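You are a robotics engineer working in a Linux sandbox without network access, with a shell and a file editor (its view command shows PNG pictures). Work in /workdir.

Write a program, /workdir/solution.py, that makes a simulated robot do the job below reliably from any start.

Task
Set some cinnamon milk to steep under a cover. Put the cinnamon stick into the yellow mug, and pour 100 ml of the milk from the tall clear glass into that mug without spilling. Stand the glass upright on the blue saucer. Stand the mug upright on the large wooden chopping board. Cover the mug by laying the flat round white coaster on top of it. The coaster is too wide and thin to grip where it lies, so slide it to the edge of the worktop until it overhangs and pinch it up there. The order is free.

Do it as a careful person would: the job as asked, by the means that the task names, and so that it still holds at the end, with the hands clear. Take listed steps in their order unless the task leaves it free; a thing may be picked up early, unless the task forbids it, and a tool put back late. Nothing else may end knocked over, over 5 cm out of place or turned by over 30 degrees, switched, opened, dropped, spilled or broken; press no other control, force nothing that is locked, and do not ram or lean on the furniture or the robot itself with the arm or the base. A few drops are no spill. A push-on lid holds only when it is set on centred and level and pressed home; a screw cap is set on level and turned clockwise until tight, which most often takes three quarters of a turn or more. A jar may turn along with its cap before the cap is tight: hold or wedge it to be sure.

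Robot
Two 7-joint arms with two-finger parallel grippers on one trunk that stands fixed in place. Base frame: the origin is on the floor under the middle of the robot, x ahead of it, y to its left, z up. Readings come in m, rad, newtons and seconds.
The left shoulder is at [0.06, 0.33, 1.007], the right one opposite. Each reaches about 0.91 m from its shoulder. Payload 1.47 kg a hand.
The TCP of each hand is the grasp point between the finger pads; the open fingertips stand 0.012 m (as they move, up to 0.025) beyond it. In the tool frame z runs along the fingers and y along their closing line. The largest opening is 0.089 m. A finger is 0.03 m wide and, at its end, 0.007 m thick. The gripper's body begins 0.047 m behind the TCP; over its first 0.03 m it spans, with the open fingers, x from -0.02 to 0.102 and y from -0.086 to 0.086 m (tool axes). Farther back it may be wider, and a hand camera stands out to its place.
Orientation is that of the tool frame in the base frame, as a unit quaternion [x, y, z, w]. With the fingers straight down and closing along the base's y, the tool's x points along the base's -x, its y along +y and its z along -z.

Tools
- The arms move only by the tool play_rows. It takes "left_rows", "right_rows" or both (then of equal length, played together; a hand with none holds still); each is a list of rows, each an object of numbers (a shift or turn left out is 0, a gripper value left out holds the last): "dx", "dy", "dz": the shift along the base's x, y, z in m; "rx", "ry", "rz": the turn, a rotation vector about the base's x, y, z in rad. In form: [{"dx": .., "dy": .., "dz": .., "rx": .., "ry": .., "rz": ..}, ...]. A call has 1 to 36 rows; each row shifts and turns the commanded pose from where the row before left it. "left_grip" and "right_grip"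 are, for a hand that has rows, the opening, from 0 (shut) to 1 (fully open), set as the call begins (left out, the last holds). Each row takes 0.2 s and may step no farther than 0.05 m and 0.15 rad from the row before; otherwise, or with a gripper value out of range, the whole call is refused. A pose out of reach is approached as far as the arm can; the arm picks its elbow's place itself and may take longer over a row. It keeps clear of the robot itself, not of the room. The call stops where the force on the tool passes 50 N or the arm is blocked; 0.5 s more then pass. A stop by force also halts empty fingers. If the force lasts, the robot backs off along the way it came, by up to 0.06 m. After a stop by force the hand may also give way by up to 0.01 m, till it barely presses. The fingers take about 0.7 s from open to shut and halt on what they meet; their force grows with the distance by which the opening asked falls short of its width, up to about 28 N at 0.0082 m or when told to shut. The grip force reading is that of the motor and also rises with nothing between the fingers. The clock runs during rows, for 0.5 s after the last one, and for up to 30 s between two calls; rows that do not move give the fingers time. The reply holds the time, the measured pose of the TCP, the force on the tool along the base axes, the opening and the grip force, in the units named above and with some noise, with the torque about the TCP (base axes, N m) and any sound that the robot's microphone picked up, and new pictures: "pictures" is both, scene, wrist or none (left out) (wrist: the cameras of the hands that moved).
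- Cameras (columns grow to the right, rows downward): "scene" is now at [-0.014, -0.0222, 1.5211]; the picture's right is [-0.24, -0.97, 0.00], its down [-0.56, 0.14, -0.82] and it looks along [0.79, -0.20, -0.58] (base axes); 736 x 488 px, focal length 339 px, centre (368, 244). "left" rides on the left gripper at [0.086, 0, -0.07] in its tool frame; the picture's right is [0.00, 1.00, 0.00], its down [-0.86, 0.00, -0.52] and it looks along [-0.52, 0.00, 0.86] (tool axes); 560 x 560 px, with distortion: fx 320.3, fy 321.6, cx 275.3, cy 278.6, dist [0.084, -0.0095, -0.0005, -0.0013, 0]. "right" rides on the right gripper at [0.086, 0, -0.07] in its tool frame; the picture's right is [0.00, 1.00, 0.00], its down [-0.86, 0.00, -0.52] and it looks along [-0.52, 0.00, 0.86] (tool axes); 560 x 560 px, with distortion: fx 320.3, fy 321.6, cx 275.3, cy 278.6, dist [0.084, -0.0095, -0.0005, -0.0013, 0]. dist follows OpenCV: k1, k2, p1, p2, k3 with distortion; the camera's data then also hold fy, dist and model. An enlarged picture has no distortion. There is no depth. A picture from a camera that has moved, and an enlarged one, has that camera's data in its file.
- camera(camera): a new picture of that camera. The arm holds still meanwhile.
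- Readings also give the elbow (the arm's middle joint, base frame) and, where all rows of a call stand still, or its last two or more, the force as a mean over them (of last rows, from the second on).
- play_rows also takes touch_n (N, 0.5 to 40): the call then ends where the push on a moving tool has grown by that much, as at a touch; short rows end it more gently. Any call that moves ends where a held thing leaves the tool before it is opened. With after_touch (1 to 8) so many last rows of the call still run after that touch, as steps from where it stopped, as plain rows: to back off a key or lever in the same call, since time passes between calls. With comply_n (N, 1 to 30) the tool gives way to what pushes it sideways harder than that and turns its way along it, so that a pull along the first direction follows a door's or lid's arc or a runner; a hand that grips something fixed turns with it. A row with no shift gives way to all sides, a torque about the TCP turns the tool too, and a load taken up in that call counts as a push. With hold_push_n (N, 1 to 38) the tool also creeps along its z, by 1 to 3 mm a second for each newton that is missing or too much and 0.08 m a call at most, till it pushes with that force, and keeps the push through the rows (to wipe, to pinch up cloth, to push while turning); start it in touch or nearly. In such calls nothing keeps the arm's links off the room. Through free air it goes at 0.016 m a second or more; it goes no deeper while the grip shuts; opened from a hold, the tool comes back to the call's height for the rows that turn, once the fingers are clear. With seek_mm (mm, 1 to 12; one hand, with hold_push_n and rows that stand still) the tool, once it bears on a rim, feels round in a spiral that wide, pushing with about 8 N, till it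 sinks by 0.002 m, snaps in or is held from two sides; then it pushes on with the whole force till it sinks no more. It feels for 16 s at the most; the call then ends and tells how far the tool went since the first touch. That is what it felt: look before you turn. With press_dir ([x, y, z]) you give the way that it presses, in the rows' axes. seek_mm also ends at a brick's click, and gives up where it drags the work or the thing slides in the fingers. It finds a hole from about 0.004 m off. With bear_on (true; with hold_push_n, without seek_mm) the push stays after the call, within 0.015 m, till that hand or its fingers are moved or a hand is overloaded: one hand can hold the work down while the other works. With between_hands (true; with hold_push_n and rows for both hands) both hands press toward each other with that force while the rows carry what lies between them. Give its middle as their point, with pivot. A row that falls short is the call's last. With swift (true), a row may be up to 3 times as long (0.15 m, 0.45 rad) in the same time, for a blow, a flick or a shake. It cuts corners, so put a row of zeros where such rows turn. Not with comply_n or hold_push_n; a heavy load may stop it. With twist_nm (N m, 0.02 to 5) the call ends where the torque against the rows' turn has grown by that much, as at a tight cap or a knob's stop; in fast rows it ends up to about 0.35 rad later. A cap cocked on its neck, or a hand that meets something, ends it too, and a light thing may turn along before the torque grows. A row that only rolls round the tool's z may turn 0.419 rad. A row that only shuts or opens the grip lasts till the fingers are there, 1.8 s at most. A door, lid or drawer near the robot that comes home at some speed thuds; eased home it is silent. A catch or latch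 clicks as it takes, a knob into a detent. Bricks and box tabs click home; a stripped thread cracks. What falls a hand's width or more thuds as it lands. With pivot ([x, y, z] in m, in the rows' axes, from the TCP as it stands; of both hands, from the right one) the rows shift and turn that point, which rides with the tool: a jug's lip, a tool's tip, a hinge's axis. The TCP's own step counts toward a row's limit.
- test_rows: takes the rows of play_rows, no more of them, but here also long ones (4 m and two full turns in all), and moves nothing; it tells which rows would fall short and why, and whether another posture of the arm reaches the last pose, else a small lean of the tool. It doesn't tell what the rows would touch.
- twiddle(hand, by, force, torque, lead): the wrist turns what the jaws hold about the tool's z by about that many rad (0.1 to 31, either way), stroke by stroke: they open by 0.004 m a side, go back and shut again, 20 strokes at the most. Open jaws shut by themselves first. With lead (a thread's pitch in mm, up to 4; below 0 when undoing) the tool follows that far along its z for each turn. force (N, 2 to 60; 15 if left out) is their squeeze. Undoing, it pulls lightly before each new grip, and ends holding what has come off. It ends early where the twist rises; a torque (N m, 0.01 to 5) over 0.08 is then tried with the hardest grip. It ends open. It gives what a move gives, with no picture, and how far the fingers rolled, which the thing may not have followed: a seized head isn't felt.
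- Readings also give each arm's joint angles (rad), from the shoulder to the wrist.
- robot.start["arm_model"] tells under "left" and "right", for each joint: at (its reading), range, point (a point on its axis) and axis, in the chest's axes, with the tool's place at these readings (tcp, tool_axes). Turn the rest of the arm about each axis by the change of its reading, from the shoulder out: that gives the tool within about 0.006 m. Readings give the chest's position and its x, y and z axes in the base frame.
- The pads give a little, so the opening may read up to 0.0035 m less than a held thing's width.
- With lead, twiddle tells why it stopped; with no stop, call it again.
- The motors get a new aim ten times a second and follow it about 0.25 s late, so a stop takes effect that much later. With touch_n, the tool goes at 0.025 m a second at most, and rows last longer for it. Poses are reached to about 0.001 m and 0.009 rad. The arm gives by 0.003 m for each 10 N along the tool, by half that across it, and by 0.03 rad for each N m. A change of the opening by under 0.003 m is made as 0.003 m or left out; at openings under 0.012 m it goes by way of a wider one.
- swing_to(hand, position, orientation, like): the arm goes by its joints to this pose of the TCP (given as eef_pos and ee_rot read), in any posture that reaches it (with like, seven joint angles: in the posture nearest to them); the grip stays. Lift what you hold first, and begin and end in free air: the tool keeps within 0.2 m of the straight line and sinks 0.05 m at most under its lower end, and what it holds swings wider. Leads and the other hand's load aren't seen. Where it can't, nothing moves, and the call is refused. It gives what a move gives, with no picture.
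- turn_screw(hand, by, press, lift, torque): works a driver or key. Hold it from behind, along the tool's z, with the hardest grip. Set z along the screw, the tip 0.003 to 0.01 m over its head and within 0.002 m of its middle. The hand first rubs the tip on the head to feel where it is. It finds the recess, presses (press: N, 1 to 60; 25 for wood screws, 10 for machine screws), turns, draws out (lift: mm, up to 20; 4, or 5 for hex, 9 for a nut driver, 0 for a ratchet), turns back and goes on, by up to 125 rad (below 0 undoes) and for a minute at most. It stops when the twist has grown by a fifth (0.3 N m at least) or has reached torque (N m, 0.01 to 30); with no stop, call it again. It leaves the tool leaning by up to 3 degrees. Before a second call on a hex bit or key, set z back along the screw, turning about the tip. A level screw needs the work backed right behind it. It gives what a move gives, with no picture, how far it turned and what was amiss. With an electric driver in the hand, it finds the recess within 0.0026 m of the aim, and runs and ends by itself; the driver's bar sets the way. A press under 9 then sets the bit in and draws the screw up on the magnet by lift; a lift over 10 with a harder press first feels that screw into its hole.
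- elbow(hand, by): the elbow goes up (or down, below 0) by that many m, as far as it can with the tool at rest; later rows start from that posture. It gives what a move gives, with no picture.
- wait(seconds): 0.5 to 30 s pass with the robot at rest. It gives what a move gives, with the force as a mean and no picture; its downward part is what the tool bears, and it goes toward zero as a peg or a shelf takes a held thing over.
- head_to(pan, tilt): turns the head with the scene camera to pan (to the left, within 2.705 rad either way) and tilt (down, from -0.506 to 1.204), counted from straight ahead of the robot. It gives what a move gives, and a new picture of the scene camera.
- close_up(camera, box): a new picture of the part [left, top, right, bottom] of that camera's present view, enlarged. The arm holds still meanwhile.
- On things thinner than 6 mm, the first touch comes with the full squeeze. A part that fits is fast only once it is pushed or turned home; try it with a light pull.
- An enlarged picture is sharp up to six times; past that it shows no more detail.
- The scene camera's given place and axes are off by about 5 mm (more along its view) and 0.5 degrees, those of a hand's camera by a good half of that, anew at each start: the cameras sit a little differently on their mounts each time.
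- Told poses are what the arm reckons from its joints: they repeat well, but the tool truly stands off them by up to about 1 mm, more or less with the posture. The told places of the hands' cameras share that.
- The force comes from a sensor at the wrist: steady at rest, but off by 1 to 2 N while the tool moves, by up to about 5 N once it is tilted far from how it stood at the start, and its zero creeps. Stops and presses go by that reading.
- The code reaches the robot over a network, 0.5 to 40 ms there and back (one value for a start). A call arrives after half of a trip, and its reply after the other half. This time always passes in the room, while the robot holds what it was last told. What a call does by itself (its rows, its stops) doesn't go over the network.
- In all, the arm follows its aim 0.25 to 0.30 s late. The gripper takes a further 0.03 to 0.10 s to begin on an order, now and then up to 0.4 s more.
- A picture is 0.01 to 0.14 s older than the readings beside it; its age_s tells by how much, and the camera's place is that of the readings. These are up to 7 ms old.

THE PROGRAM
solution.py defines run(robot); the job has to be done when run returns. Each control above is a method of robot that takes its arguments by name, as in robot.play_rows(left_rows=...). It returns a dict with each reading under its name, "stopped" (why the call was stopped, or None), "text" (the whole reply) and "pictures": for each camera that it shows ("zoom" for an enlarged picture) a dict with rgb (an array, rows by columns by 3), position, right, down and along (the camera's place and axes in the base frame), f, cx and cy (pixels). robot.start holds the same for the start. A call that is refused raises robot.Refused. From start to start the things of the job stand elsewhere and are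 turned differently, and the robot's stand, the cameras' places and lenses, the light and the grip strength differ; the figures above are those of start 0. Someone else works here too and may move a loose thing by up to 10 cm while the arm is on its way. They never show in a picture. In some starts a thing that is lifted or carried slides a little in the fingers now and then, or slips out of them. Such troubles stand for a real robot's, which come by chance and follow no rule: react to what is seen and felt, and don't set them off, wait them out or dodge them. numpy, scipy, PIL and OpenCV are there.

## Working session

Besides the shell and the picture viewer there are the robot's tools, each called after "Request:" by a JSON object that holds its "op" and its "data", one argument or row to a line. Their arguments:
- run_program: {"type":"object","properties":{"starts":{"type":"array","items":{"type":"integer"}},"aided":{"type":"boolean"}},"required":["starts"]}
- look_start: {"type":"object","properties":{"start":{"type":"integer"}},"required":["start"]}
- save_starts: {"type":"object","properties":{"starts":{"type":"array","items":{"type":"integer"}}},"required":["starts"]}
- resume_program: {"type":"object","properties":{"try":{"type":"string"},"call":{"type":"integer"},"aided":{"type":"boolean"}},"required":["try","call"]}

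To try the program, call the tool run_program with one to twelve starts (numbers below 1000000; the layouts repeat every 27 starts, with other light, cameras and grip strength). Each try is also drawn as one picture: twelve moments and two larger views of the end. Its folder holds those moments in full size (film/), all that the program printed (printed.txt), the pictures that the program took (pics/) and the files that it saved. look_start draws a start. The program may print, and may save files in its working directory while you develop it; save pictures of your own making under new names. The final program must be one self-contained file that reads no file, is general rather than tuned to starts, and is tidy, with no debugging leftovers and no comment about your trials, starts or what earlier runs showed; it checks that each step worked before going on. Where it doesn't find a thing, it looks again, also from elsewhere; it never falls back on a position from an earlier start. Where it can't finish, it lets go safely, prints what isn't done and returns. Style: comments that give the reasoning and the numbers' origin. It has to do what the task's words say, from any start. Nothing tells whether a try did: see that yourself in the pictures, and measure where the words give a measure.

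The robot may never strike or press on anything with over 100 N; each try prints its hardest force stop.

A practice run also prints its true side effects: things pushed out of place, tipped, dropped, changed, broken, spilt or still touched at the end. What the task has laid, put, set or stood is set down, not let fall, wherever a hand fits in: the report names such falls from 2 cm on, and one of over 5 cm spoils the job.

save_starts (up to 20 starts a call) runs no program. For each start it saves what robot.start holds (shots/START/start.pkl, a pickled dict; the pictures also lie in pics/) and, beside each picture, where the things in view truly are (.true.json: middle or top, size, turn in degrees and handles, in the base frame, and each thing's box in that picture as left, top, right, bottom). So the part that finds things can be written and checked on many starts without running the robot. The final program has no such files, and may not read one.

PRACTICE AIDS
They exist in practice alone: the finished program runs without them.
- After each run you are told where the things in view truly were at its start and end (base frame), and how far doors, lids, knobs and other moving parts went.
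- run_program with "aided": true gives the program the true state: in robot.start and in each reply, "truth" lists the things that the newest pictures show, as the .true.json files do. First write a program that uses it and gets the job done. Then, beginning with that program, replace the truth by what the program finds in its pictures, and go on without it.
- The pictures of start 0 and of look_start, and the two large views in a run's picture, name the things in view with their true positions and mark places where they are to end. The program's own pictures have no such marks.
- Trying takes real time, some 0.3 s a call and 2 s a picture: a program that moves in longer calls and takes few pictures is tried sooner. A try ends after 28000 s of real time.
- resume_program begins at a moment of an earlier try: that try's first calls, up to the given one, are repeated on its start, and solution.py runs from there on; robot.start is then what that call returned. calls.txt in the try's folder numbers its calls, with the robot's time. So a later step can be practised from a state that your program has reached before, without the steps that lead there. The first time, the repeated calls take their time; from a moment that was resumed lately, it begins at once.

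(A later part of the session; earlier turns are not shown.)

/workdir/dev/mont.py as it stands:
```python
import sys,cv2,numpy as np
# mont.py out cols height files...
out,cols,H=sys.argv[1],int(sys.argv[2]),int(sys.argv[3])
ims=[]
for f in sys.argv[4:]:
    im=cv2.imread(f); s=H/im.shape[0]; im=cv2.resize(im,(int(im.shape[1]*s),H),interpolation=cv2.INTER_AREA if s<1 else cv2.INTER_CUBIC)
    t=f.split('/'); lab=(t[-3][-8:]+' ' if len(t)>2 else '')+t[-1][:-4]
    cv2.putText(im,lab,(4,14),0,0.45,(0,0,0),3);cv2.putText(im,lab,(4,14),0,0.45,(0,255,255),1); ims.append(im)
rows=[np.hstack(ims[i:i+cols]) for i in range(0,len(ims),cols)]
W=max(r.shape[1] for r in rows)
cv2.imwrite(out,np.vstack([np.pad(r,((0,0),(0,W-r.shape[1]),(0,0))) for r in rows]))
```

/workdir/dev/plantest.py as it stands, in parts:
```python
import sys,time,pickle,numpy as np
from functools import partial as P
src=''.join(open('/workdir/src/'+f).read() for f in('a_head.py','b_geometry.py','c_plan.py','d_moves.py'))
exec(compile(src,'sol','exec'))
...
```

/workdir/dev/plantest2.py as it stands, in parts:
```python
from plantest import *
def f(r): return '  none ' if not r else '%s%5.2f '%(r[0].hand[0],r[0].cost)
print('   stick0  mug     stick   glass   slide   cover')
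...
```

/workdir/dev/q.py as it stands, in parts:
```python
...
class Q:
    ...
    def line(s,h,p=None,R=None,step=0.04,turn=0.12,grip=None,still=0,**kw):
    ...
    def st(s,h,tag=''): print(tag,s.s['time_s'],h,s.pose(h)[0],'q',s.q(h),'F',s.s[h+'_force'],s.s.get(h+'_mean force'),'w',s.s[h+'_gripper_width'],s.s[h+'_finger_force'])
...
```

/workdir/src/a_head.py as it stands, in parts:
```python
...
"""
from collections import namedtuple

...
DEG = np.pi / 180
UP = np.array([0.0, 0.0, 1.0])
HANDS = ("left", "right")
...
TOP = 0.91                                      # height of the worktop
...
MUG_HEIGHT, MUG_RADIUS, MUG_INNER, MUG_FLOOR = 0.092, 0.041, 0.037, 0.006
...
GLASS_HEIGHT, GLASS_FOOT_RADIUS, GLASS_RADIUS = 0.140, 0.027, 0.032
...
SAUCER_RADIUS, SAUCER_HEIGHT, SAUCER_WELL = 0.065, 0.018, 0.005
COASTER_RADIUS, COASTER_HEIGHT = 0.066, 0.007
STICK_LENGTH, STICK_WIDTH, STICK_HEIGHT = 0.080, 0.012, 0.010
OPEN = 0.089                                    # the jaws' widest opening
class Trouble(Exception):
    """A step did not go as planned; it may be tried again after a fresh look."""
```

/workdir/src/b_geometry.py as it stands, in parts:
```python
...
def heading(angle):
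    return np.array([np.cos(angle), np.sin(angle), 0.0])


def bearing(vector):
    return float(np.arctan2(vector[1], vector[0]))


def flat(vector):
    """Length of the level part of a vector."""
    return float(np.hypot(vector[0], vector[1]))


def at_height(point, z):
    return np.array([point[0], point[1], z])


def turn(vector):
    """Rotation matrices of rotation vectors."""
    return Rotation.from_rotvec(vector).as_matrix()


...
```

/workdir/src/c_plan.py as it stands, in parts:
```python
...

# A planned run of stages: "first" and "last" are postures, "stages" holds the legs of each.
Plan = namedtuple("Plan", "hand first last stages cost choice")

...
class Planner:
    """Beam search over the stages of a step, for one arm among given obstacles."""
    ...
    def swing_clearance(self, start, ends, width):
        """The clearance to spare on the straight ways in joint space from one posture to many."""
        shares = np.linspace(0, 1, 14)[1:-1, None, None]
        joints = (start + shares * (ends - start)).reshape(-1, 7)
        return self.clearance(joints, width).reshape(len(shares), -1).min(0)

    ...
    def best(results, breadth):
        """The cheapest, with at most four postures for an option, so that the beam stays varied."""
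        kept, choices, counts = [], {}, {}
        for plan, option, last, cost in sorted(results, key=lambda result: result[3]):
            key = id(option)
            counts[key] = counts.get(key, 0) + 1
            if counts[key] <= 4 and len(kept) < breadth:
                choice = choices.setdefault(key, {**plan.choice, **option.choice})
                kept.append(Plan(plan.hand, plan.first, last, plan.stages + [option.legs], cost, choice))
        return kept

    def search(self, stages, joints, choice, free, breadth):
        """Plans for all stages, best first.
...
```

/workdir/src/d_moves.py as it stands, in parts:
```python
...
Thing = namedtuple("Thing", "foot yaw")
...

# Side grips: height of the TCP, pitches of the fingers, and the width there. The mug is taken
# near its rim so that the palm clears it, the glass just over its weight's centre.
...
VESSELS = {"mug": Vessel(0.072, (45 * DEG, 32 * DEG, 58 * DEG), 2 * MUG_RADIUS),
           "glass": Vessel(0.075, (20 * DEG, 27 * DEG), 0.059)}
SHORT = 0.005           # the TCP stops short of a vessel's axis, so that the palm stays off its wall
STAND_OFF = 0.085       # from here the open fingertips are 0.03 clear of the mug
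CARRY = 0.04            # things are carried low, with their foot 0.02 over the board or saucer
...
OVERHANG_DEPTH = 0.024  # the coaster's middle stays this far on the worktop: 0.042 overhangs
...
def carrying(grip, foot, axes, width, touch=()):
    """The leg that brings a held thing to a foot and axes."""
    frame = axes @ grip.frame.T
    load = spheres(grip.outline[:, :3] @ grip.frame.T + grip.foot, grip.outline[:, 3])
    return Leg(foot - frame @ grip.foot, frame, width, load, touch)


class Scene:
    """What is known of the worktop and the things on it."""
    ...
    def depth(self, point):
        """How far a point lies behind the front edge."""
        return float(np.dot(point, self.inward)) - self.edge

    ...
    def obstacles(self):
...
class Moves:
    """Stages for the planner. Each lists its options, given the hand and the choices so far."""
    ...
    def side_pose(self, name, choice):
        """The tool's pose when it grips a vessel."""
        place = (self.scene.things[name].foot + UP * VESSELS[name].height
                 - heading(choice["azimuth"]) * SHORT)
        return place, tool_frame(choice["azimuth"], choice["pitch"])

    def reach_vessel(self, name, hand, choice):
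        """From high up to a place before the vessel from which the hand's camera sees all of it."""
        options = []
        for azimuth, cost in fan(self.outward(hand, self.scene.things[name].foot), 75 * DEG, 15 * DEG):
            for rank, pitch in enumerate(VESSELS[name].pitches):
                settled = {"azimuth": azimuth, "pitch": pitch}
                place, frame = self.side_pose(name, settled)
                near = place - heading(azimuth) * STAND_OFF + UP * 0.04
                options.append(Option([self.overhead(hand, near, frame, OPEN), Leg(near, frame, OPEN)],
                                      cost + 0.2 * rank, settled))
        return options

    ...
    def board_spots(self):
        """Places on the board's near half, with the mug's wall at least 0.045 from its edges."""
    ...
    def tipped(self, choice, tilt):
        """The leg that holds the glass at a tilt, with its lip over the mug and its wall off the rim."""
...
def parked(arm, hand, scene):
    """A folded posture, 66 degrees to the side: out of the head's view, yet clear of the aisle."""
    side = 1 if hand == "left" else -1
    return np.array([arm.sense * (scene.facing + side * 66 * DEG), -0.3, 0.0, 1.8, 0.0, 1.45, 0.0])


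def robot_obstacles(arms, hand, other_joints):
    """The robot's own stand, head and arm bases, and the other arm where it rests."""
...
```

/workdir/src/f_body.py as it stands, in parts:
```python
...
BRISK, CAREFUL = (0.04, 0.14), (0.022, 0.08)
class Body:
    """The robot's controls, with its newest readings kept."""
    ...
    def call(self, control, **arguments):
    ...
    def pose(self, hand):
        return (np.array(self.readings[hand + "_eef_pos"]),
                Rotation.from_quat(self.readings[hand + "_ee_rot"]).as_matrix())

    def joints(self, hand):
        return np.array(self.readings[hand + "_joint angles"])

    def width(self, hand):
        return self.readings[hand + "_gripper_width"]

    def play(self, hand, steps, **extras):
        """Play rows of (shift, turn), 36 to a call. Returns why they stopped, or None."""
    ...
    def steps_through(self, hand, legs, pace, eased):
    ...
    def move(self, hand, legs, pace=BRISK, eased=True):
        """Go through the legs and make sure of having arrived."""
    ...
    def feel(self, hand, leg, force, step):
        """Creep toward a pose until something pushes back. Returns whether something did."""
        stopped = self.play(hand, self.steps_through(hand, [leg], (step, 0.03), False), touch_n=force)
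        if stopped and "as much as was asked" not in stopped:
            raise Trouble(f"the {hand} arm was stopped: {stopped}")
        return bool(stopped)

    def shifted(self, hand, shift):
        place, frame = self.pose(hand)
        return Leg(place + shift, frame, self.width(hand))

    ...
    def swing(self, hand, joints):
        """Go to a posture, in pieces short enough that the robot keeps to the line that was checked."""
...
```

```bash
cd /workdir/src && python - <<'EOF'
s=open('c_plan.py').read()
s=s.replace('''# A planned run of stages: "first" and "last" are postures, "stages" holds the legs of each.
Plan = namedtuple("Plan", "hand first last stages cost choice")''','''# A planned run of stages: "first" and "last" are postures, "choice" is all that has been settled,
# and "stages" holds, for each stage, its legs and what had been settled with it.
Plan = namedtuple("Plan", "hand first last stages cost choice")''')
s=s.replace("plan.stages + [option.legs], cost, choice))","plan.stages + [(option.legs, choice)],\n                                 cost, choice))")
open('c_plan.py','w').write(s)
EOF
cat > g_job.py <<'EOF'
# ---------------------------------------------------------------------------------------------
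# The job
# ---------------------------------------------------------------------------------------------

class Job:
    def __init__(self, robot):
        self.body = Body(robot)
        self.eyes = Eyes(self.body)
        self.scene = self.eyes.find_worktop()
        self.moves = Moves(self.scene, self.body.arms)
        self.busy = set(HANDS)      # the arms that are not parked
        self.milk_at_first = None

    # ----- getting about -----

    def planner(self, hand):
        arms, other = self.body.arms, HANDS[1 - HANDS.index(hand)]
        resting = robot_obstacles(arms, hand, parked(arms[other], other, self.scene))
        return Planner(hand, arms[hand], {**self.scene.obstacles(), **resting})

    def plans(self, stages, breadth=30):
        """Plans for a whole step, by either arm from any posture, best first."""
        return sorted((plan for hand in HANDS for plan in
                       self.planner(hand).search(stages, self.body.joints(hand), {}, True, breadth)),
                      key=lambda plan: plan.cost)

    def onward(self, hand, stages, choice):
        """The legs and choices of the next stage, such that the later ones can follow from it."""
        for breadth in (20, 120):
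            plans = self.planner(hand).search(stages, self.body.joints(hand), choice, False, breadth)
            if plans:
                return plans[0].stages[0]
        raise Trouble(f"the {hand} arm has no clear way on from where it is")

    def way_to(self, hand, joints):
        """Postures through which an arm can swing clear to the given one, or None."""
        planner, start = self.planner(hand), self.body.joints(hand)
        rest = parked(self.body.arms[hand], hand, self.scene)
        # Besides the straight way: with the shoulder raised halfway, and by the parked posture.
        raised = (start + joints) / 2 - (0, 0.5, 0, 0, 0, 0, 0)
        folded = np.r_[(start[0] + joints[0]) / 2, rest[1:]]
        for way in ([joints], [raised, joints], [folded, joints], [rest, joints]):
            if all(planner.swing_clearance(a, b[None], OPEN)[0] > 0.015 for a, b in zip([start] + way, way)):
                return way
        return None

    def park(self, hands=HANDS):
        for hand in hands:
            if hand in self.busy:
                rest = parked(self.body.arms[hand], hand, self.scene)
                for posture in self.way_to(hand, rest) or [rest]:
                    self.body.swing(hand, posture)
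                self.busy.discard(hand)

    def begin(self, stages):
        """Swing the best-placed arm to where a step begins, with the other one parked."""
        for breadth in (30, 150):
            for plan in self.plans(stages, breadth):
                way = self.way_to(plan.hand, plan.first)
                if way:
                    self.park([hand for hand in HANDS if hand != plan.hand])
                    self.busy.add(plan.hand)
                    self.body.grip(plan.hand, plan.stages[0][0][0].width)
                    for posture in way:
                        self.body.swing(plan.hand, posture)
                    trace("begin", plan.hand, plan.cost, plan.first, self.body.joints(plan.hand), len(way))
                    return plan.hand
        raise Trouble("neither arm has a clear way")

    def reach(self, name, stages):
        """Do a step's first stage, which ends just before a thing, and see that it is still there."""
        hand = self.begin(stages)
        self.eyes.look_over(hand, self.scene, name)
        for _ in range(3):
            legs, choice = self.onward(hand, stages, {})
            self.body.move(hand, legs)
            if self.eyes.look_at(hand, self.scene, name) < 0.02:
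                return hand, choice
        raise Trouble(f"the {name} does not stay where it is seen")

    def close_on(self, hand, name, width, tolerance):
        found = self.body.grip(hand, 0.0)
        trace("grip", name, found)
        if abs(found - width) > tolerance:
            raise Trouble(f"the jaws shut to {found:.3f} m, which is not the {name}")

    def foot_of(self, hand, grip):
        place, frame = self.body.pose(hand)
        return place + frame @ grip.foot

    # ----- the mug and the glass -----

    def pick_vessel(self, name, later):
        take = partial(self.moves.take_vessel, name)
        hand, choice = self.reach(name, [partial(self.moves.reach_vessel, name), take] + later)
        (before, around), choice = self.onward(hand, [take] + later, choice)
        self.body.move(hand, [before])
        if self.body.feel(hand, around, 6.0, 0.005):
            raise Trouble(f"the fingers met something on their way round the {name}")
        self.body.move(hand, [around])
        self.close_on(hand, name, VESSELS[name].width, 0.006)
        self.body.move(hand, [self.body.shifted(hand, UP * CARRY)], CAREFUL)
        return hand, self.regard(hand, name, choice)

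    def regard(self, hand, name, choice):
        """See how the held thing sits in the fingers now."""
        grip = self.eyes.held(hand, name, choice["grip"])
        return {**choice, "grip": grip, "foot": self.foot_of(hand, grip)}

    def stand_vessel(self, hand, name, spots, choice):
        leave = partial(self.moves.leave_vessel, name)
        for _ in range(3):
            wanted = spots()
            legs, planned = self.onward(hand, [partial(self.moves.put_vessel, name, wanted), leave], choice)
            self.body.move(hand, legs[:-1], CAREFUL)
            choice = self.regard(hand, name, {**choice, "azimuth": planned["azimuth"]})
            self.eyes.look_below(hand, self.scene, "saucer" if name == "glass" else "board")
            if min(flat(spot - planned["foot"]) for spot, _ in spots()) < 0.025:
                break
        spot = min((spot for spot, _ in spots()), key=lambda spot: flat(spot - planned["foot"]))
        axes = turn(UP * choice["azimuth"])
        over, under = (carrying(choice["grip"], spot + UP * rise, axes, 0) for rise in (0.015, -0.012))
        self.body.move(hand, [over], CAREFUL)
        if not self.body.feel(hand, under, 2.5, 0.0015):
            raise Trouble(f"the {name} met nothing to stand on")
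        trace("stood", name, self.foot_of(hand, choice["grip"]) - spot, self.body.readings[hand + "_force"])
        self.scene.things[name] = Thing(spot, choice["azimuth"] + choice["handle"])
        self.body.grip(hand, OPEN)
        legs, _ = self.onward(hand, [leave], {**choice, "leg": self.body.shifted(hand, 0)})
        self.body.move(hand, legs[:1], CAREFUL)
        self.body.move(hand, legs[1:])
        self.eyes.look_at(hand, self.scene, name)

    def mug_to_board(self):
        later = [partial(self.moves.put_vessel, "mug", self.moves.board_spots()),
                 partial(self.moves.leave_vessel, "mug")]
        hand, choice = self.pick_vessel("mug", later)
        self.stand_vessel(hand, "mug", self.moves.board_spots, choice)

    def saucer_spots(self):
        return [(self.scene.things["saucer"].foot + UP * SAUCER_WELL, 0.0)]

    def pour_and_stand_glass(self):
        moves = self.moves
        later = [moves.bring_glass, moves.tip_glass, partial(moves.put_vessel, "glass", self.saucer_spots()),
                 partial(moves.leave_vessel, "glass")]
        hand, choice = self.pick_vessel("glass", later)
        legs, choice = self.onward(hand, later, choice)
        self.body.move(hand, legs, CAREFUL)
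        self.eyes.look_below(hand, self.scene, "mug")
        for tilt in (66 * DEG, 73 * DEG):
            choice = self.gauge(hand, choice)
            self.tip(hand, choice, 40 * DEG, tilt)
        choice = self.gauge(hand, choice)
        self.stand_vessel(hand, "glass", self.saucer_spots, choice)

    def gauge(self, hand, choice):
        self.body.call("wait", seconds=2)
        return self.regard(hand, "glass", choice)

    def tip(self, hand, choice, onset, tilt):
        def arc(start, end, step):
            return [self.moves.tipped(choice, angle)
                    for angle in np.linspace(start, end, int(abs(end - start) / step) + 2)[1:]]
        self.body.move(hand, [self.moves.tipped(choice, 0.0)], CAREFUL)
        self.body.move(hand, arc(0, onset, 3 * DEG), CAREFUL, eased=False)
        self.eyes.held(hand, "glass", choice["grip"])
        self.body.move(hand, arc(onset, tilt, 0.7 * DEG), CAREFUL, eased=False)
        self.body.call("wait", seconds=4)
        self.eyes.held(hand, "glass", choice["grip"])
        self.body.move(hand, arc(tilt, 0, 3 * DEG), CAREFUL, eased=False)

    # ----- the stick -----

    def stick_stages(self):
        return [self.moves.reach_stick, self.moves.take_stick, self.moves.bring_stick, self.moves.put_stick]

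    def stick_to_mug(self):
        stages = self.stick_stages()
        hand, choice = self.reach("stick", stages)
        (over, down, lifted, raised), choice = self.onward(hand, stages[1:], choice)
        self.body.move(hand, [over, down._replace(place=down.place + UP * 0.008)])
        if not self.body.feel(hand, down._replace(place=down.place - UP * 0.006), 3.0, 0.0012):
            raise Trouble("the fingertips did not meet the worktop beside the stick")
        trace("stick touch", self.body.pose(hand)[0] - down.place, self.body.readings[hand + "_force"])
        self.body.move(hand, [self.body.shifted(hand, UP * 0.0015)])
        self.close_on(hand, "stick", STICK_WIDTH - 0.001, 0.005)
        self.body.move(hand, [lifted, raised])
        legs, choice = self.onward(hand, stages[2:], choice)
        self.body.move(hand, legs)
        self.eyes.look_below(hand, self.scene, "mug")
        (over, inside, out, high), choice = self.onward(hand, stages[3:], choice)
        self.body.move(hand, [over, inside._replace(place=inside.place + UP * 0.07)])
        touched = self.body.feel(hand, inside, 2.5, 0.005)
        trace("stick in", touched, self.body.pose(hand)[0] - inside.place, self.body.readings[hand + "_force"])
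        self.body.grip(hand, STICK_WIDTH + 0.007)
        self.body.move(hand, [out], CAREFUL)
        self.eyes.look_at(hand, self.scene, "mug")
        self.body.move(hand, [high])
        del self.scene.things["stick"]

    # ----- the coaster -----

    def cover_stages(self):
        return [self.moves.reach_overhang, self.moves.pinch_coaster, self.moves.bring_coaster,
                self.moves.lay_coaster]

    def overhang_places(self):
        """Places at the edge from which the coaster can be pinched and laid on, with their costs."""
        scene, coaster = self.scene, self.scene.things["coaster"]
        straight = coaster.foot - scene.inward * (scene.depth(coaster.foot) - OVERHANG_DEPTH)
        places = []
        for aside in (0.0, 0.04, -0.04, 0.09, -0.09, 0.15, -0.15):
            scene.things["coaster"] = Thing(straight + scene.leftward * aside, 0.0)
            places += [(scene.things["coaster"].foot, plan.cost + 4 * abs(aside))
                       for plan in self.plans(self.cover_stages(), 12)[:1]]
        scene.things["coaster"] = coaster
        return places

    def slide_coaster(self):
        stages = [self.moves.reach_coaster, partial(self.moves.slide_coaster, self.overhang_places())]
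        hand, choice = self.reach("coaster", stages)
        (over, down, drawn, off, high), choice = self.onward(hand, stages[1:], choice)
        self.body.move(hand, [over])
        if not self.body.feel(hand, down._replace(place=down.place - UP * 0.004), 3.0, 0.0012):
            raise Trouble("the fingertips did not meet the coaster")
        trace("press", self.body.pose(hand)[0] - down.place, self.body.readings[hand + "_force"])
        steps = self.body.steps_through(hand, [self.body.shifted(hand, drawn.place - down.place)], (0.01, 0.1), True)
        stopped = self.body.play(hand, steps, hold_push_n=6.0, press_dir=[0, 0, -1])
        trace("drawn", stopped, self.body.pose(hand)[0] - drawn.place, self.body.readings[hand + "_force"])
        self.scene.things["coaster"] = Thing(choice["foot"], 0.0)
        self.body.move(hand, [off, high])
        self.eyes.look_at(hand, self.scene, "coaster")

    def cover_mug(self):
        stages = self.cover_stages()
        hand, choice = self.reach("coaster", stages)
        (before, around, lifted), choice = self.onward(hand, stages[1:], choice)
        self.body.move(hand, [before])
        if self.body.feel(hand, around, 3.0, 0.004):
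            raise Trouble("the fingers met something on their way round the coaster")
        self.body.move(hand, [around])
        self.close_on(hand, "coaster", COASTER_HEIGHT - 0.001, 0.004)
        self.body.move(hand, [lifted], CAREFUL)
        choice = self.regard(hand, "coaster", choice)
        legs, choice = self.onward(hand, stages[2:], choice)
        self.body.move(hand, legs, CAREFUL)
        choice = self.regard(hand, "coaster", choice)
        self.eyes.look_below(hand, self.scene, "mug")
        (over, laid, back, high), choice = self.onward(hand, stages[3:], choice)
        self.body.move(hand, [over], CAREFUL)
        touched = self.body.feel(hand, laid._replace(place=laid.place - UP * 0.003), 2.0, 0.0012)
        trace("laid", touched, self.body.pose(hand)[0] - laid.place, self.body.readings[hand + "_force"])
        self.body.grip(hand, 0.025)
        self.scene.things["coaster"] = Thing(self.scene.things["mug"].foot + UP * MUG_HEIGHT, 0.0)
        self.body.move(hand, [back], CAREFUL)
        self.body.move(hand, [high])
        self.eyes.look_at(hand, self.scene, "coaster")

    def do(self):
        self.park()
        self.eyes.survey(self.scene)
        self.mug_to_board()
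        early = [plan for plan in self.plans(self.stick_stages())[:1] if plan.cost < 2.2]
        if early:
            self.stick_to_mug()
        self.pour_and_stand_glass()
        if not early:
            self.stick_to_mug()
        self.slide_coaster()
        self.cover_mug()
        self.park()
        self.eyes.survey(self.scene)


def run(robot):
    Job(robot).do()
EOF
sed -i 's/^from collections import namedtuple/from collections import namedtuple\nfrom functools import partial/' a_head.py
cat > ../dev/aided_eyes.py <<'EOF'
# development only: takes the same pictures as the real eyes, answers from the truth, and logs both
import pickle
np.set_printoptions(precision=4,suppress=True,linewidth=170)
NAMES={'board':'large chopping board','mug':'yellow mug','glass':'tall glass','saucer':'saucer','coaster':'coaster','stick':'cinnamon stick'}
def true_things(truth):
    out={}
    for t in truth or []:
        for n,k in NAMES.items():
            if t['name']==k:
                y=np.radians(t['yaw'])
                if n=='board': c=at_height(t.get('top',t.get('centre')),TOP)
                else:
                    c=np.array(t['centre'],float); c[2]-=t['size'][2]/2
                    if n=='mug': c-=0.0175*heading(y)
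                out[n]=Thing(c,y)
    return out
class Eyes:
    def __init__(s,body): s.body=body; s.log=[]; s.last={}
    def note(s,tag,reply,cam,**kw):
        pic=dict(reply['pictures'][cam]); pic['rgb']=cv2.imencode('.png',pic['rgb'])[1]
        T=true_things(reply.get('truth'))
        rec=dict(tag=tag,cam=cam,pic=pic,truth=reply.get('truth'),time=s.body.readings['time_s'],
                 poses={h:s.body.pose(h) for h in HANDS},widths={h:s.body.width(h) for h in HANDS},joints={h:s.body.joints(h) for h in HANDS},**kw)
        with open('looks.pkl','ab') as f: pickle.dump(rec,f)
        for n,t in T.items():
            if n in s.last and n!=kw.get('name') and flat(t.foot-s.last[n].foot)>0.004: trace('  MOVED',n,t.foot-s.last[n].foot,'seen at',tag,kw.get('name'))
        s.last.update(T); return T
    def snap(s,tag,hand,scene=None,**kw):
        return s.note(tag,s.body.call('camera',camera=hand),hand,prior={n:tuple(t) for n,t in scene.things.items()} if scene else None,**kw)
    def find_worktop(s):
        T=s.note('start',s.body.readings,'scene')
        if 'board' not in T: T=s.note('start2',s.body.call('head_to',pan=-0.5,tilt=0.72),'scene')
        b=T['board']; return Scene(b.yaw,b.foot@heading(b.yaw)-0.25)
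    def survey(s,scene):
        b=s.last['board']
        for k in (0.15,0.6):
            X=b.foot+k*scene.leftward
            T=s.note('head',s.body.call('head_to',pan=bearing(X),tilt=0.72),'scene')
            scene.things.update(T)
    def look_over(s,hand,scene,name):
        was=scene.things[name]; T=s.snap('over',hand,scene,name=name)
        if name in T and flat(T[name].foot-was.foot)>0.004: trace('  MOVED target (over)',name,T[name].foot-was.foot)
        scene.things.update({n:t for n,t in T.items() if n in scene.things})
    def look_at(s,hand,scene,name,tag='at'):
        was=scene.things[name]; T=s.snap(tag,hand,scene,name=name)
        if name not in T: trace('  not in view',tag,name); return 0
        d=flat(T[name].foot-was.foot)
        if d>0.002: trace('  off',tag,name,T[name].foot-was.foot)
        scene.things[name]=T[name]; return d
    def look_below(s,hand,scene,name): return s.look_at(hand,scene,name,'below')
    def held(s,hand,name,grip):
        p,R=s.body.pose(hand)
        r=s.body.call('camera',camera=hand); s.note('held',r,hand,name=name,grip=tuple(grip))
        t=[t for t in r['truth'] if t['name']==NAMES[name]]
        if not t: trace('  held not in view',name); return grip
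        t=t[0]; A=R@grip.frame; h={'mug':MUG_HEIGHT,'glass':GLASS_HEIGHT,'coaster':COASTER_HEIGHT}[name]
        c=np.array(t['centre'])-A[:,2]*h/2-(0.0175*heading(np.radians(t['yaw'])) if name=='mug' else 0)
        foot=(c-p)@R; trace('  held',name,'slide',(foot-grip.foot)@grip.frame,'tilt',t['tilt'],'model %.1f'%np.degrees(np.arccos(min(1,A[2,2]))),'w',s.body.width(hand))
        return grip._replace(foot=foot)
EOF
cat > ../build.py <<'EOF'
import sys,re
mode=sys.argv[1]
R=lambda f:open('/workdir/'+f).read()
parts=[R('src/'+f) for f in('a_head.py','b_geometry.py','c_plan.py','d_moves.py')]
if mode=='aided': parts+=[R('dev/aided_eyes.py')]
else: parts+=[R('src/e_vision.py')]
parts+=[R('src/f_body.py'),R('src/g_job.py')]
s=''.join(parts)
if mode=='final':
    s=''.join(l for l in s.splitlines(True) if not re.match(r'\s*trace\(',l))
else:
    s+='''

np.set_printoptions(precision=4,suppress=True,linewidth=170)
def trace(*a): print(*[round(float(x),4) if isinstance(x,float) else x for x in a])
'''
    if mode=='dev': s+=R('dev/logger.py')
    for f in sys.argv[2:]: s+=R(f)
open('/workdir/solution.py','w').write(s)
compile(s,'solution','exec'); print(len(s.splitlines()),'lines')
EOF
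cd ..; python build.py aided
```

```text
1216 lines
```

Request:
{"op": "run_program", "data": {
  "starts": [1],
  "aided": true
}}

```text
start 1: the program crashed; ended at 35 s after 18 calls; force stops 0; side effects: yellow mug tipped; picture: runs/014_start1/film.png
truly, at the start (base frame, m): cinnamon stick middle [0.564, 0.344, 0.915], turned 24.0 degrees; yellow mug middle [0.732, 0.154, 0.956], turned 84.0 degrees; tall glass middle [0.712, 0.396, 0.98], turned 106.0 degrees; saucer middle [0.544, 0.568, 0.919], turned -177.0 degrees; large chopping board top [0.715, -0.085, 0.928], turned 0.0 degrees; coaster middle [0.59, 0.194, 0.913], turned -78.0 degrees
truly, at the end (base frame, m): cinnamon stick middle [0.564, 0.344, 0.915], turned 24.0 degrees; yellow mug middle [0.661, 0.184, 0.945], turned 66.0 degrees; tall glass middle [0.712, 0.396, 0.98], turned 106.0 degrees; saucer middle [0.544, 0.568, 0.919], turned -177.0 degrees; large chopping board top [0.715, -0.085, 0.928], turned 0.0 degrees; coaster middle [0.59, 0.195, 0.914], turned -79.0 degrees; large chopping board middle [0.715, -0.085, 0.919], turned 0.0 degrees; woven basket middle [1.05, 0.25, 0.962], turned 33.0 degrees
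begin right 0.803 [ 0.2591  0.0392  0.1984  1.7337  0.6401  0.8185 -0.9902] [ 0.049  0.04   0.414  1.738  0.625  0.808 -0.979] 1
grip mug 0.0789
  held mug slide [-0.0092  0.0007 -0.039 ] tilt 1 model 0.4 w 0.078
Traceback (most recent call last):
  File "solution.py", line 1212, in run
    Job(robot).do()
    ~~~~~~~~~~~~~^^
  File "solution.py", line 1198, in do
    self.mug_to_board()
    ~~~~~~~~~~~~~~~~~^^
  File "solution.py", line 1073, in mug_to_board
    self.stand_vessel(hand, "mug", self.moves.board_spots, choice)
    ~~~~~~~~~~~~~~~~~^^^^^^^^^^^^^^^^^^^^^^^^^^^^^^^^^^^^^^^^^^^^^
  File "solution.py", line 1050, in stand_vessel
    self.body.move(hand, legs[:-1], CAREFUL)
    ~~~~~~~~~~~~~~^^^^^^^^^^^^^^^^^^^^^^^^^^
  File "solution.py", line 900, in move
    raise Trouble(f"the {hand} arm was stopped: {stopped}")
<run_path>.Trouble: the right arm was stopped: stopped in row 6 (right hand): the held thing left the tool; the commanded pose is now the measured one
```

```bash
cd /workdir; wc -l src/*; cut -c1-260 runs/014_start1/calls.txt | tail -12; ls runs/014_start1/pics; python dev/mont.py v/a.png 3 420 runs/014_start1/pics/*right.png
```

```text
   40 src/a_head.py
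  114 src/b_geometry.py
  209 src/c_plan.py
  416 src/d_moves.py
   97 src/f_body.py
  277 src/g_job.py
 1153 total
7 15.6 s play_rows
8 18.7 s swing_to
9 18.8 s camera
10 22.5 s play_rows
11 22.5 s camera
12 23.8 s play_rows
13 28.0 s play_rows
14 28.9 s play_rows
15 30.7 s play_rows
16 33.4 s play_rows
17 33.5 s camera
18 35.2 s play_rows
000_left.json
000_left.png
000_right.json
000_right.png
000_scene.json
000_scene.png
006_scene.json
006_scene.png
007_scene.json
007_scene.png
011_right.json
011_right.png
013_right.json
013_right.png
021_right.json
021_right.png
```

View /workdir/v/a.png

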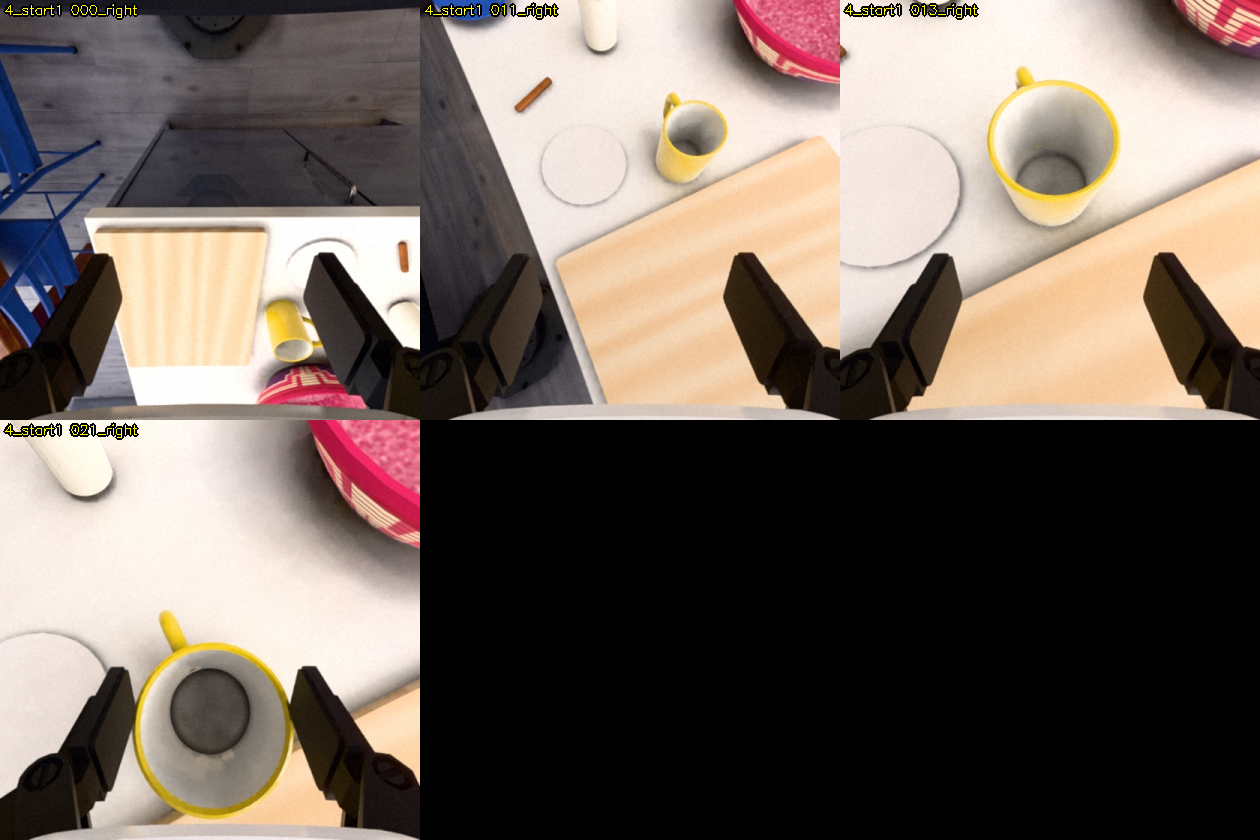

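```bash
cd /workdir; cat > solution.py <<'EOF'
import sys; sys.path.insert(0,'/workdir/dev')
from q import *
def run(robot):
    q=Q(robot);h='right'
    print(robot.start['text'][:1500])
    q.st(h,'start')
    for i in range(5):
        r=q.line(h,q.pose(h)[0]+[0,0,0.008],still=2,pictures='wrist')
        q.st(h,'up'); print([ (t['centre'],t['tilt']) for t in r['truth'] if 'mug' in t['name']])
EOF
```

```text
(no output)
```

Request:
{"op": "resume_program", "data": {
  "try": "014_start1",
  "call": 15,
  "aided": true
}}

```text
start 1: the program ran to its end; ended at 37 s after 5 calls; force stops 0; side effects: yellow mug is still touched; picture: runs/015_start1/film.png
truly, at the start (base frame, m): cinnamon stick middle [0.564, 0.344, 0.915], turned 24.0 degrees; yellow mug middle [0.732, 0.154, 0.956], turned 84.0 degrees; tall glass middle [0.712, 0.396, 0.98], turned 106.0 degrees; saucer middle [0.544, 0.568, 0.919], turned -177.0 degrees; large chopping board top [0.715, -0.085, 0.928], turned 0.0 degrees; coaster middle [0.59, 0.194, 0.913], turned -78.0 degrees
truly, at the end (base frame, m): cinnamon stick middle [0.564, 0.344, 0.915], turned 24.0 degrees; yellow mug middle [0.696, 0.161, 0.956], turned 98.0 degrees; tall glass middle [0.712, 0.396, 0.98], turned 106.0 degrees; saucer middle [0.544, 0.568, 0.919], turned -177.0 degrees; large chopping board top [0.715, -0.085, 0.928], turned 0.0 degrees; coaster middle [0.59, 0.194, 0.913], turned -78.0 degrees; large chopping board middle [0.715, -0.085, 0.919], turned 0.0 degrees; woven basket middle [1.05, 0.25, 0.962], turned 33.0 degrees
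time_s: 30.7
left_eef_pos: [0.2316, 0.7153, 1.1757]
left_ee_rot: [0.835, 0.541, 0.081, -0.051]
left_force: [0.3, 0.4, 0.4]
left_mean force: [0.3, 0.42, 0.41]
left_ft_torque: [-0.07, 0.06, 0.01]
left_gripper_width: 0.0888
left_finger_force: 0.0
left_joint angles: [-1.107, -0.3, -0.037, 1.801, -0.01, 1.449, 0.007]
left_elbow: [0.042, 0.298, 1.3019]
right_eef_pos: [0.7282, 0.1318, 0.982]
right_ee_rot: [0.782, 0.491, 0.323, -0.207]
right_force: [0.6, -0.6, -0.1]
right_mean force: [0.51, -0.69, -0.04]
right_ft_torque: [0.03, 0.0, -0.01]
right_gripper_width: 0.0789
right_finger_force: 24.7
right_joint angles: [0.354, 0.873, 0.314, 1.051, 0.361, 0.618, -0.871]
right_elbow: [0.295, -0.226, 1.1571]
right joints allow a turn about the tool's z of: [4.189, -2.618]
chest position: [-0.0001, 0.0002, 1.0069]
chest axes: [[1.0, 0.0, 0.0], [0.0, 1.0, 0.0], [0.0, 0.0, 1.0]]
head pan, tilt: [0.623, 0.721]
start 30.7 right [0.7282 0.1318 0.982 ] q [ 0.354  0.873  0.314  1.051  0.361  0.618 -0.871] F [0.6, -0.6, -0.1] [0.51, -0.69, -0.04] w 0.0789 24.7
up 31.9 right [0.7285 0.1319 0.9939] q [ 0.358  0.864  0.311  1.031  0.356  0.637 -0.86 ] F [0.1, -0.1, 0.1] [0.15, -0.05, -2.48] w 0.0789 0.1
[([0.73, 0.151, 0.956], 0)]
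up 33.1 right [0.7276 0.1315 0.9974] q [ 0.36   0.862  0.307  1.025  0.351  0.653 -0.85 ] F [0.1, 0.0, -3.2] [0.16, -0.02, -3.15] w 0.078 23.1
[([0.729, 0.151, 0.96], 0)]
up 34.3 right [0.7279 0.1321 1.0059] q [ 0.363  0.859  0.304  1.005  0.346  0.672 -0.838] F [0.3, -0.1, -3.2] [0.08, -0.15, -3.03] w 0.078 23.5
[([0.729, 0.151, 0.969], 0)]
up 35.4 right [0.728  0.1321 1.0136] q [ 0.365  0.857  0.3    0.988  0.34   0.689 -0.827] F [0.3, -0.1, -3.3] [0.25, -0.06, -3.14] w 0.078 23.8
[([0.729, 0.151, 0.976], 0)]
STOPPED stopped in row 3 (right hand): the held thing left the tool; the commanded pose is now the measured one
up 37.4 right [0.7275 0.1323 1.0211] q [ 0.368  0.855  0.297  0.965  0.335  0.714 -0.817] F [0.1, -0.1, -0.1] [0.76, -0.27, 1.21] w 0.018 0.3
[([0.696, 0.161, 0.956], 0)]
```

```bash
cd /workdir/src && python - <<'EOF'
s=open('d_moves.py').read()
a=s.index('# Side grips:'); b=s.index('STAND_OFF =')
s=s[:a]+'''# Side grips, as (pitch of the fingers, height of the TCP, how far it stops short of the axis, cost).
# Each is as low as the palm, 0.047 behind the TCP, allows: the more of a vessel stands above the
# pads, the further it can slide before it is lost, and the flatter the fingers, the more does.
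SIDE_GRIPS = {"mug": ((9 * DEG, 0.046, 0.005, 0.0), (20 * DEG, 0.055, 0.008, 0.3),
                      (30 * DEG, 0.060, 0.008, 0.9), (45 * DEG, 0.070, 0.005, 2.5)),
              "glass": ((20 * DEG, 0.070, 0.005, 0.0), (26 * DEG, 0.075, 0.007, 0.3))}
WIDTHS = {"mug": 0.080, "glass": 0.059, "stick": STICK_WIDTH, "coaster": COASTER_HEIGHT}
'''+s[b:]
s=s.replace('''        place = (self.scene.things[name].foot + UP * VESSELS[name].height
                 - heading(choice["azimuth"]) * SHORT)''','''        place = (self.scene.things[name].foot + UP * choice["height"]
                 - heading(choice["azimuth"]) * choice["short"])''')
s=s.replace('''            for rank, pitch in enumerate(VESSELS[name].pitches):
                settled = {"azimuth": azimuth, "pitch": pitch}''','''            for pitch, height, short, grip_cost in SIDE_GRIPS[name]:
                settled = {"azimuth": azimuth, "pitch": pitch, "height": height, "short": short}''')
s=s.replace("cost + 0.2 * rank, settled","cost + grip_cost, settled").replace('VESSELS[name].width','WIDTHS[name]')
open('d_moves.py','w').write(s)
s=open('g_job.py').read()
s=s.replace('''    def close_on(self, hand, name, width, tolerance):
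        found = self.body.grip(hand, 0.0)
        trace("grip", name, found)
        if abs(found - width) > tolerance:''','''    def close_on(self, hand, name):
        # The full squeeze comes 0.0082 under a thing's width. Asking for no less than that keeps
        # the jaws from shoving the thing about, should it slip from between them.
        found = self.body.grip(hand, WIDTHS[name] - 0.011)
        trace("grip", name, found, self.body.readings[hand + "_finger_force"])
        if abs(found - WIDTHS[name] + 0.001) > 0.0045:''')
s=s.replace('self.close_on(hand, name, VESSELS[name].width, 0.006)','self.close_on(hand, name)').replace('self.close_on(hand, "stick", STICK_WIDTH - 0.001, 0.005)','self.close_on(hand, "stick")').replace('self.close_on(hand, "coaster", COASTER_HEIGHT - 0.001, 0.004)','self.close_on(hand, "coaster")')
open('g_job.py','w').write(s)
EOF
cd ../dev; sed -i "s/return '  none ' if not r else '%s%5.2f '%(r\[0\].hand\[0\],r\[0\].cost)/return '  none ' if not r else '%s%5.2f '%(r[0].hand[0],r[0].cost)+('p%2d q5 %4.1f '%(round(r[0].choice['pitch']\/DEG),r[0].first[4]) if 'short' in r[0].choice else '')/" plantest2.py; sed -i 's/^from functools import partial as P/from functools import partial as P, partial/' plantest.py;  python plantest2.py $(seq 0 13) > /tmp/a & python plantest2.py $(seq 14 26) > /tmp/b; wait; cat /tmp/a /tmp/b
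```

```text
   stick0  mug     stick   glass   slide   cover
 0 r 1.21 r 1.87 p 9 q5  1.5 r 1.21 r 2.08 p20 q5 -1.5 r 0.34 r 1.50 
 1 l 1.59 l 1.78 p20 q5 -1.4 r 1.20 l 2.32 p20 q5  1.5 l 0.34 r 1.08 
 2 l 1.41 l 1.52 p20 q5 -1.5 l 1.41 l 1.46 p20 q5  1.5 l 0.36 r 0.98 
 3 l 1.25 l 1.22 p 9 q5 -1.8 l 1.23 l 1.45 p20 q5  1.4 l 0.35 r 1.16 
 4 l 1.17 l 1.31 p20 q5 -1.4 l 1.14 l 1.43 p20 q5  1.5 l 0.35 r 0.91 
 5 l 1.17 l 2.03 p 9 q5  1.8 l 1.37 l 2.92 p20 q5  1.5 l 0.38 l 0.85 
 6 r 2.08 r 1.18 p20 q5 -1.4 r 1.90 r 1.53 p20 q5 -1.5 r 0.37 r 1.01 
 7 l 1.13 l 1.18 p 9 q5  1.8 l 1.25 l 1.43 p20 q5  1.4 l 0.34 r 0.97 
 8 l 1.82 l 1.12 p 9 q5 -1.5 l 1.29 l 1.45 p20 q5  1.4 l 0.34 r 1.14 
 9 l 2.36 l 1.31 p20 q5 -1.4 l 2.36 l 1.45 p20 q5  1.4 l 0.34 r 1.11 
10 l 1.18 l 2.22 p 9 q5 -1.8 l 1.34 l 2.56 p20 q5  1.5 l 0.38 l 0.88 
11 l 1.13 l 1.28 p 9 q5 -1.8 l 1.14 l 1.52 p20 q5  1.5 l 0.35 r 1.13 
12 l 1.13 l 2.37 p20 q5 -1.4 l 1.33 l 2.44 p20 q5 -1.3 l 0.39 l 0.88 
13 l 1.21 l 1.35 p 9 q5 -1.8 l 1.14 l 1.44 p20 q5  1.4 l 0.34 r 0.96 
   stick0  mug     stick   glass   slide   cover
14 l 1.28 l 1.19 p 9 q5  1.8 l 1.38 l 1.44 p20 q5  1.5 l 0.35 r 1.14 
15 l 1.18 l 1.20 p 9 q5 -1.8 l 1.19 l 1.48 p20 q5  1.5 l 0.33 r 1.07 
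16 l 1.30 l 1.19 p20 q5 -1.4 l 1.30 l 1.48 p20 q5  1.3 l 0.33 r 1.10 
17 l 1.16 l 2.18 p20 q5 -1.4 l 1.42 l 2.29 p20 q5  1.3 l 0.37 l 0.88 
18 r 1.97 r 1.76 p 9 q5 -1.8 r 1.98 r 1.44 p20 q5 -1.5 r 0.33 r 3.12 
19   none   none 
20 l 1.50 l 1.33 p 9 q5 -1.8 r 1.22 l 1.44 p20 q5  1.5 l 0.35 r 1.01 
21 r 1.17 r 1.10 p20 q5  1.4 r 1.22 r 1.46 p20 q5 -1.5 r 0.34 r 3.47 
22 l 1.45 l 1.06 p 9 q5  1.8 l 1.44 l 1.46 p20 q5  1.5 l 0.34 r 1.12 
23 r 1.46 r 1.08 p20 q5 -1.4 r 1.45 r 1.42 p20 q5 -1.4 r 0.32 r 4.49 
24 r 1.49 l 2.04 p20 q5 -1.5 r 1.23 l 2.50 p20 q5 -1.5 l 0.34 r 0.97 
25 l 1.15 l 1.30 p20 q5 -1.4 l 1.14 l 1.43 p20 q5  1.5 l 0.33 r 1.13 
26 l 1.33 l 2.00 p 9 q5  1.6 l 1.48 l 2.17 p20 q5  1.4 l 0.38 l 0.88 
```

```bash
cd /workdir/src && sed -i 's/(45 \* DEG, 0.070, 0.005, 2.5)),/(45 * DEG, 0.070, 0.005, 2.5),\n                      (62 * DEG, 0.066, 0.005, 2.5)),/' d_moves.py; cd ../dev; python plantest2.py 19; cd ..; python build.py aided
```

```text
   stick0  mug     stick   glass   slide   cover
19   none   none 
1220 lines
```

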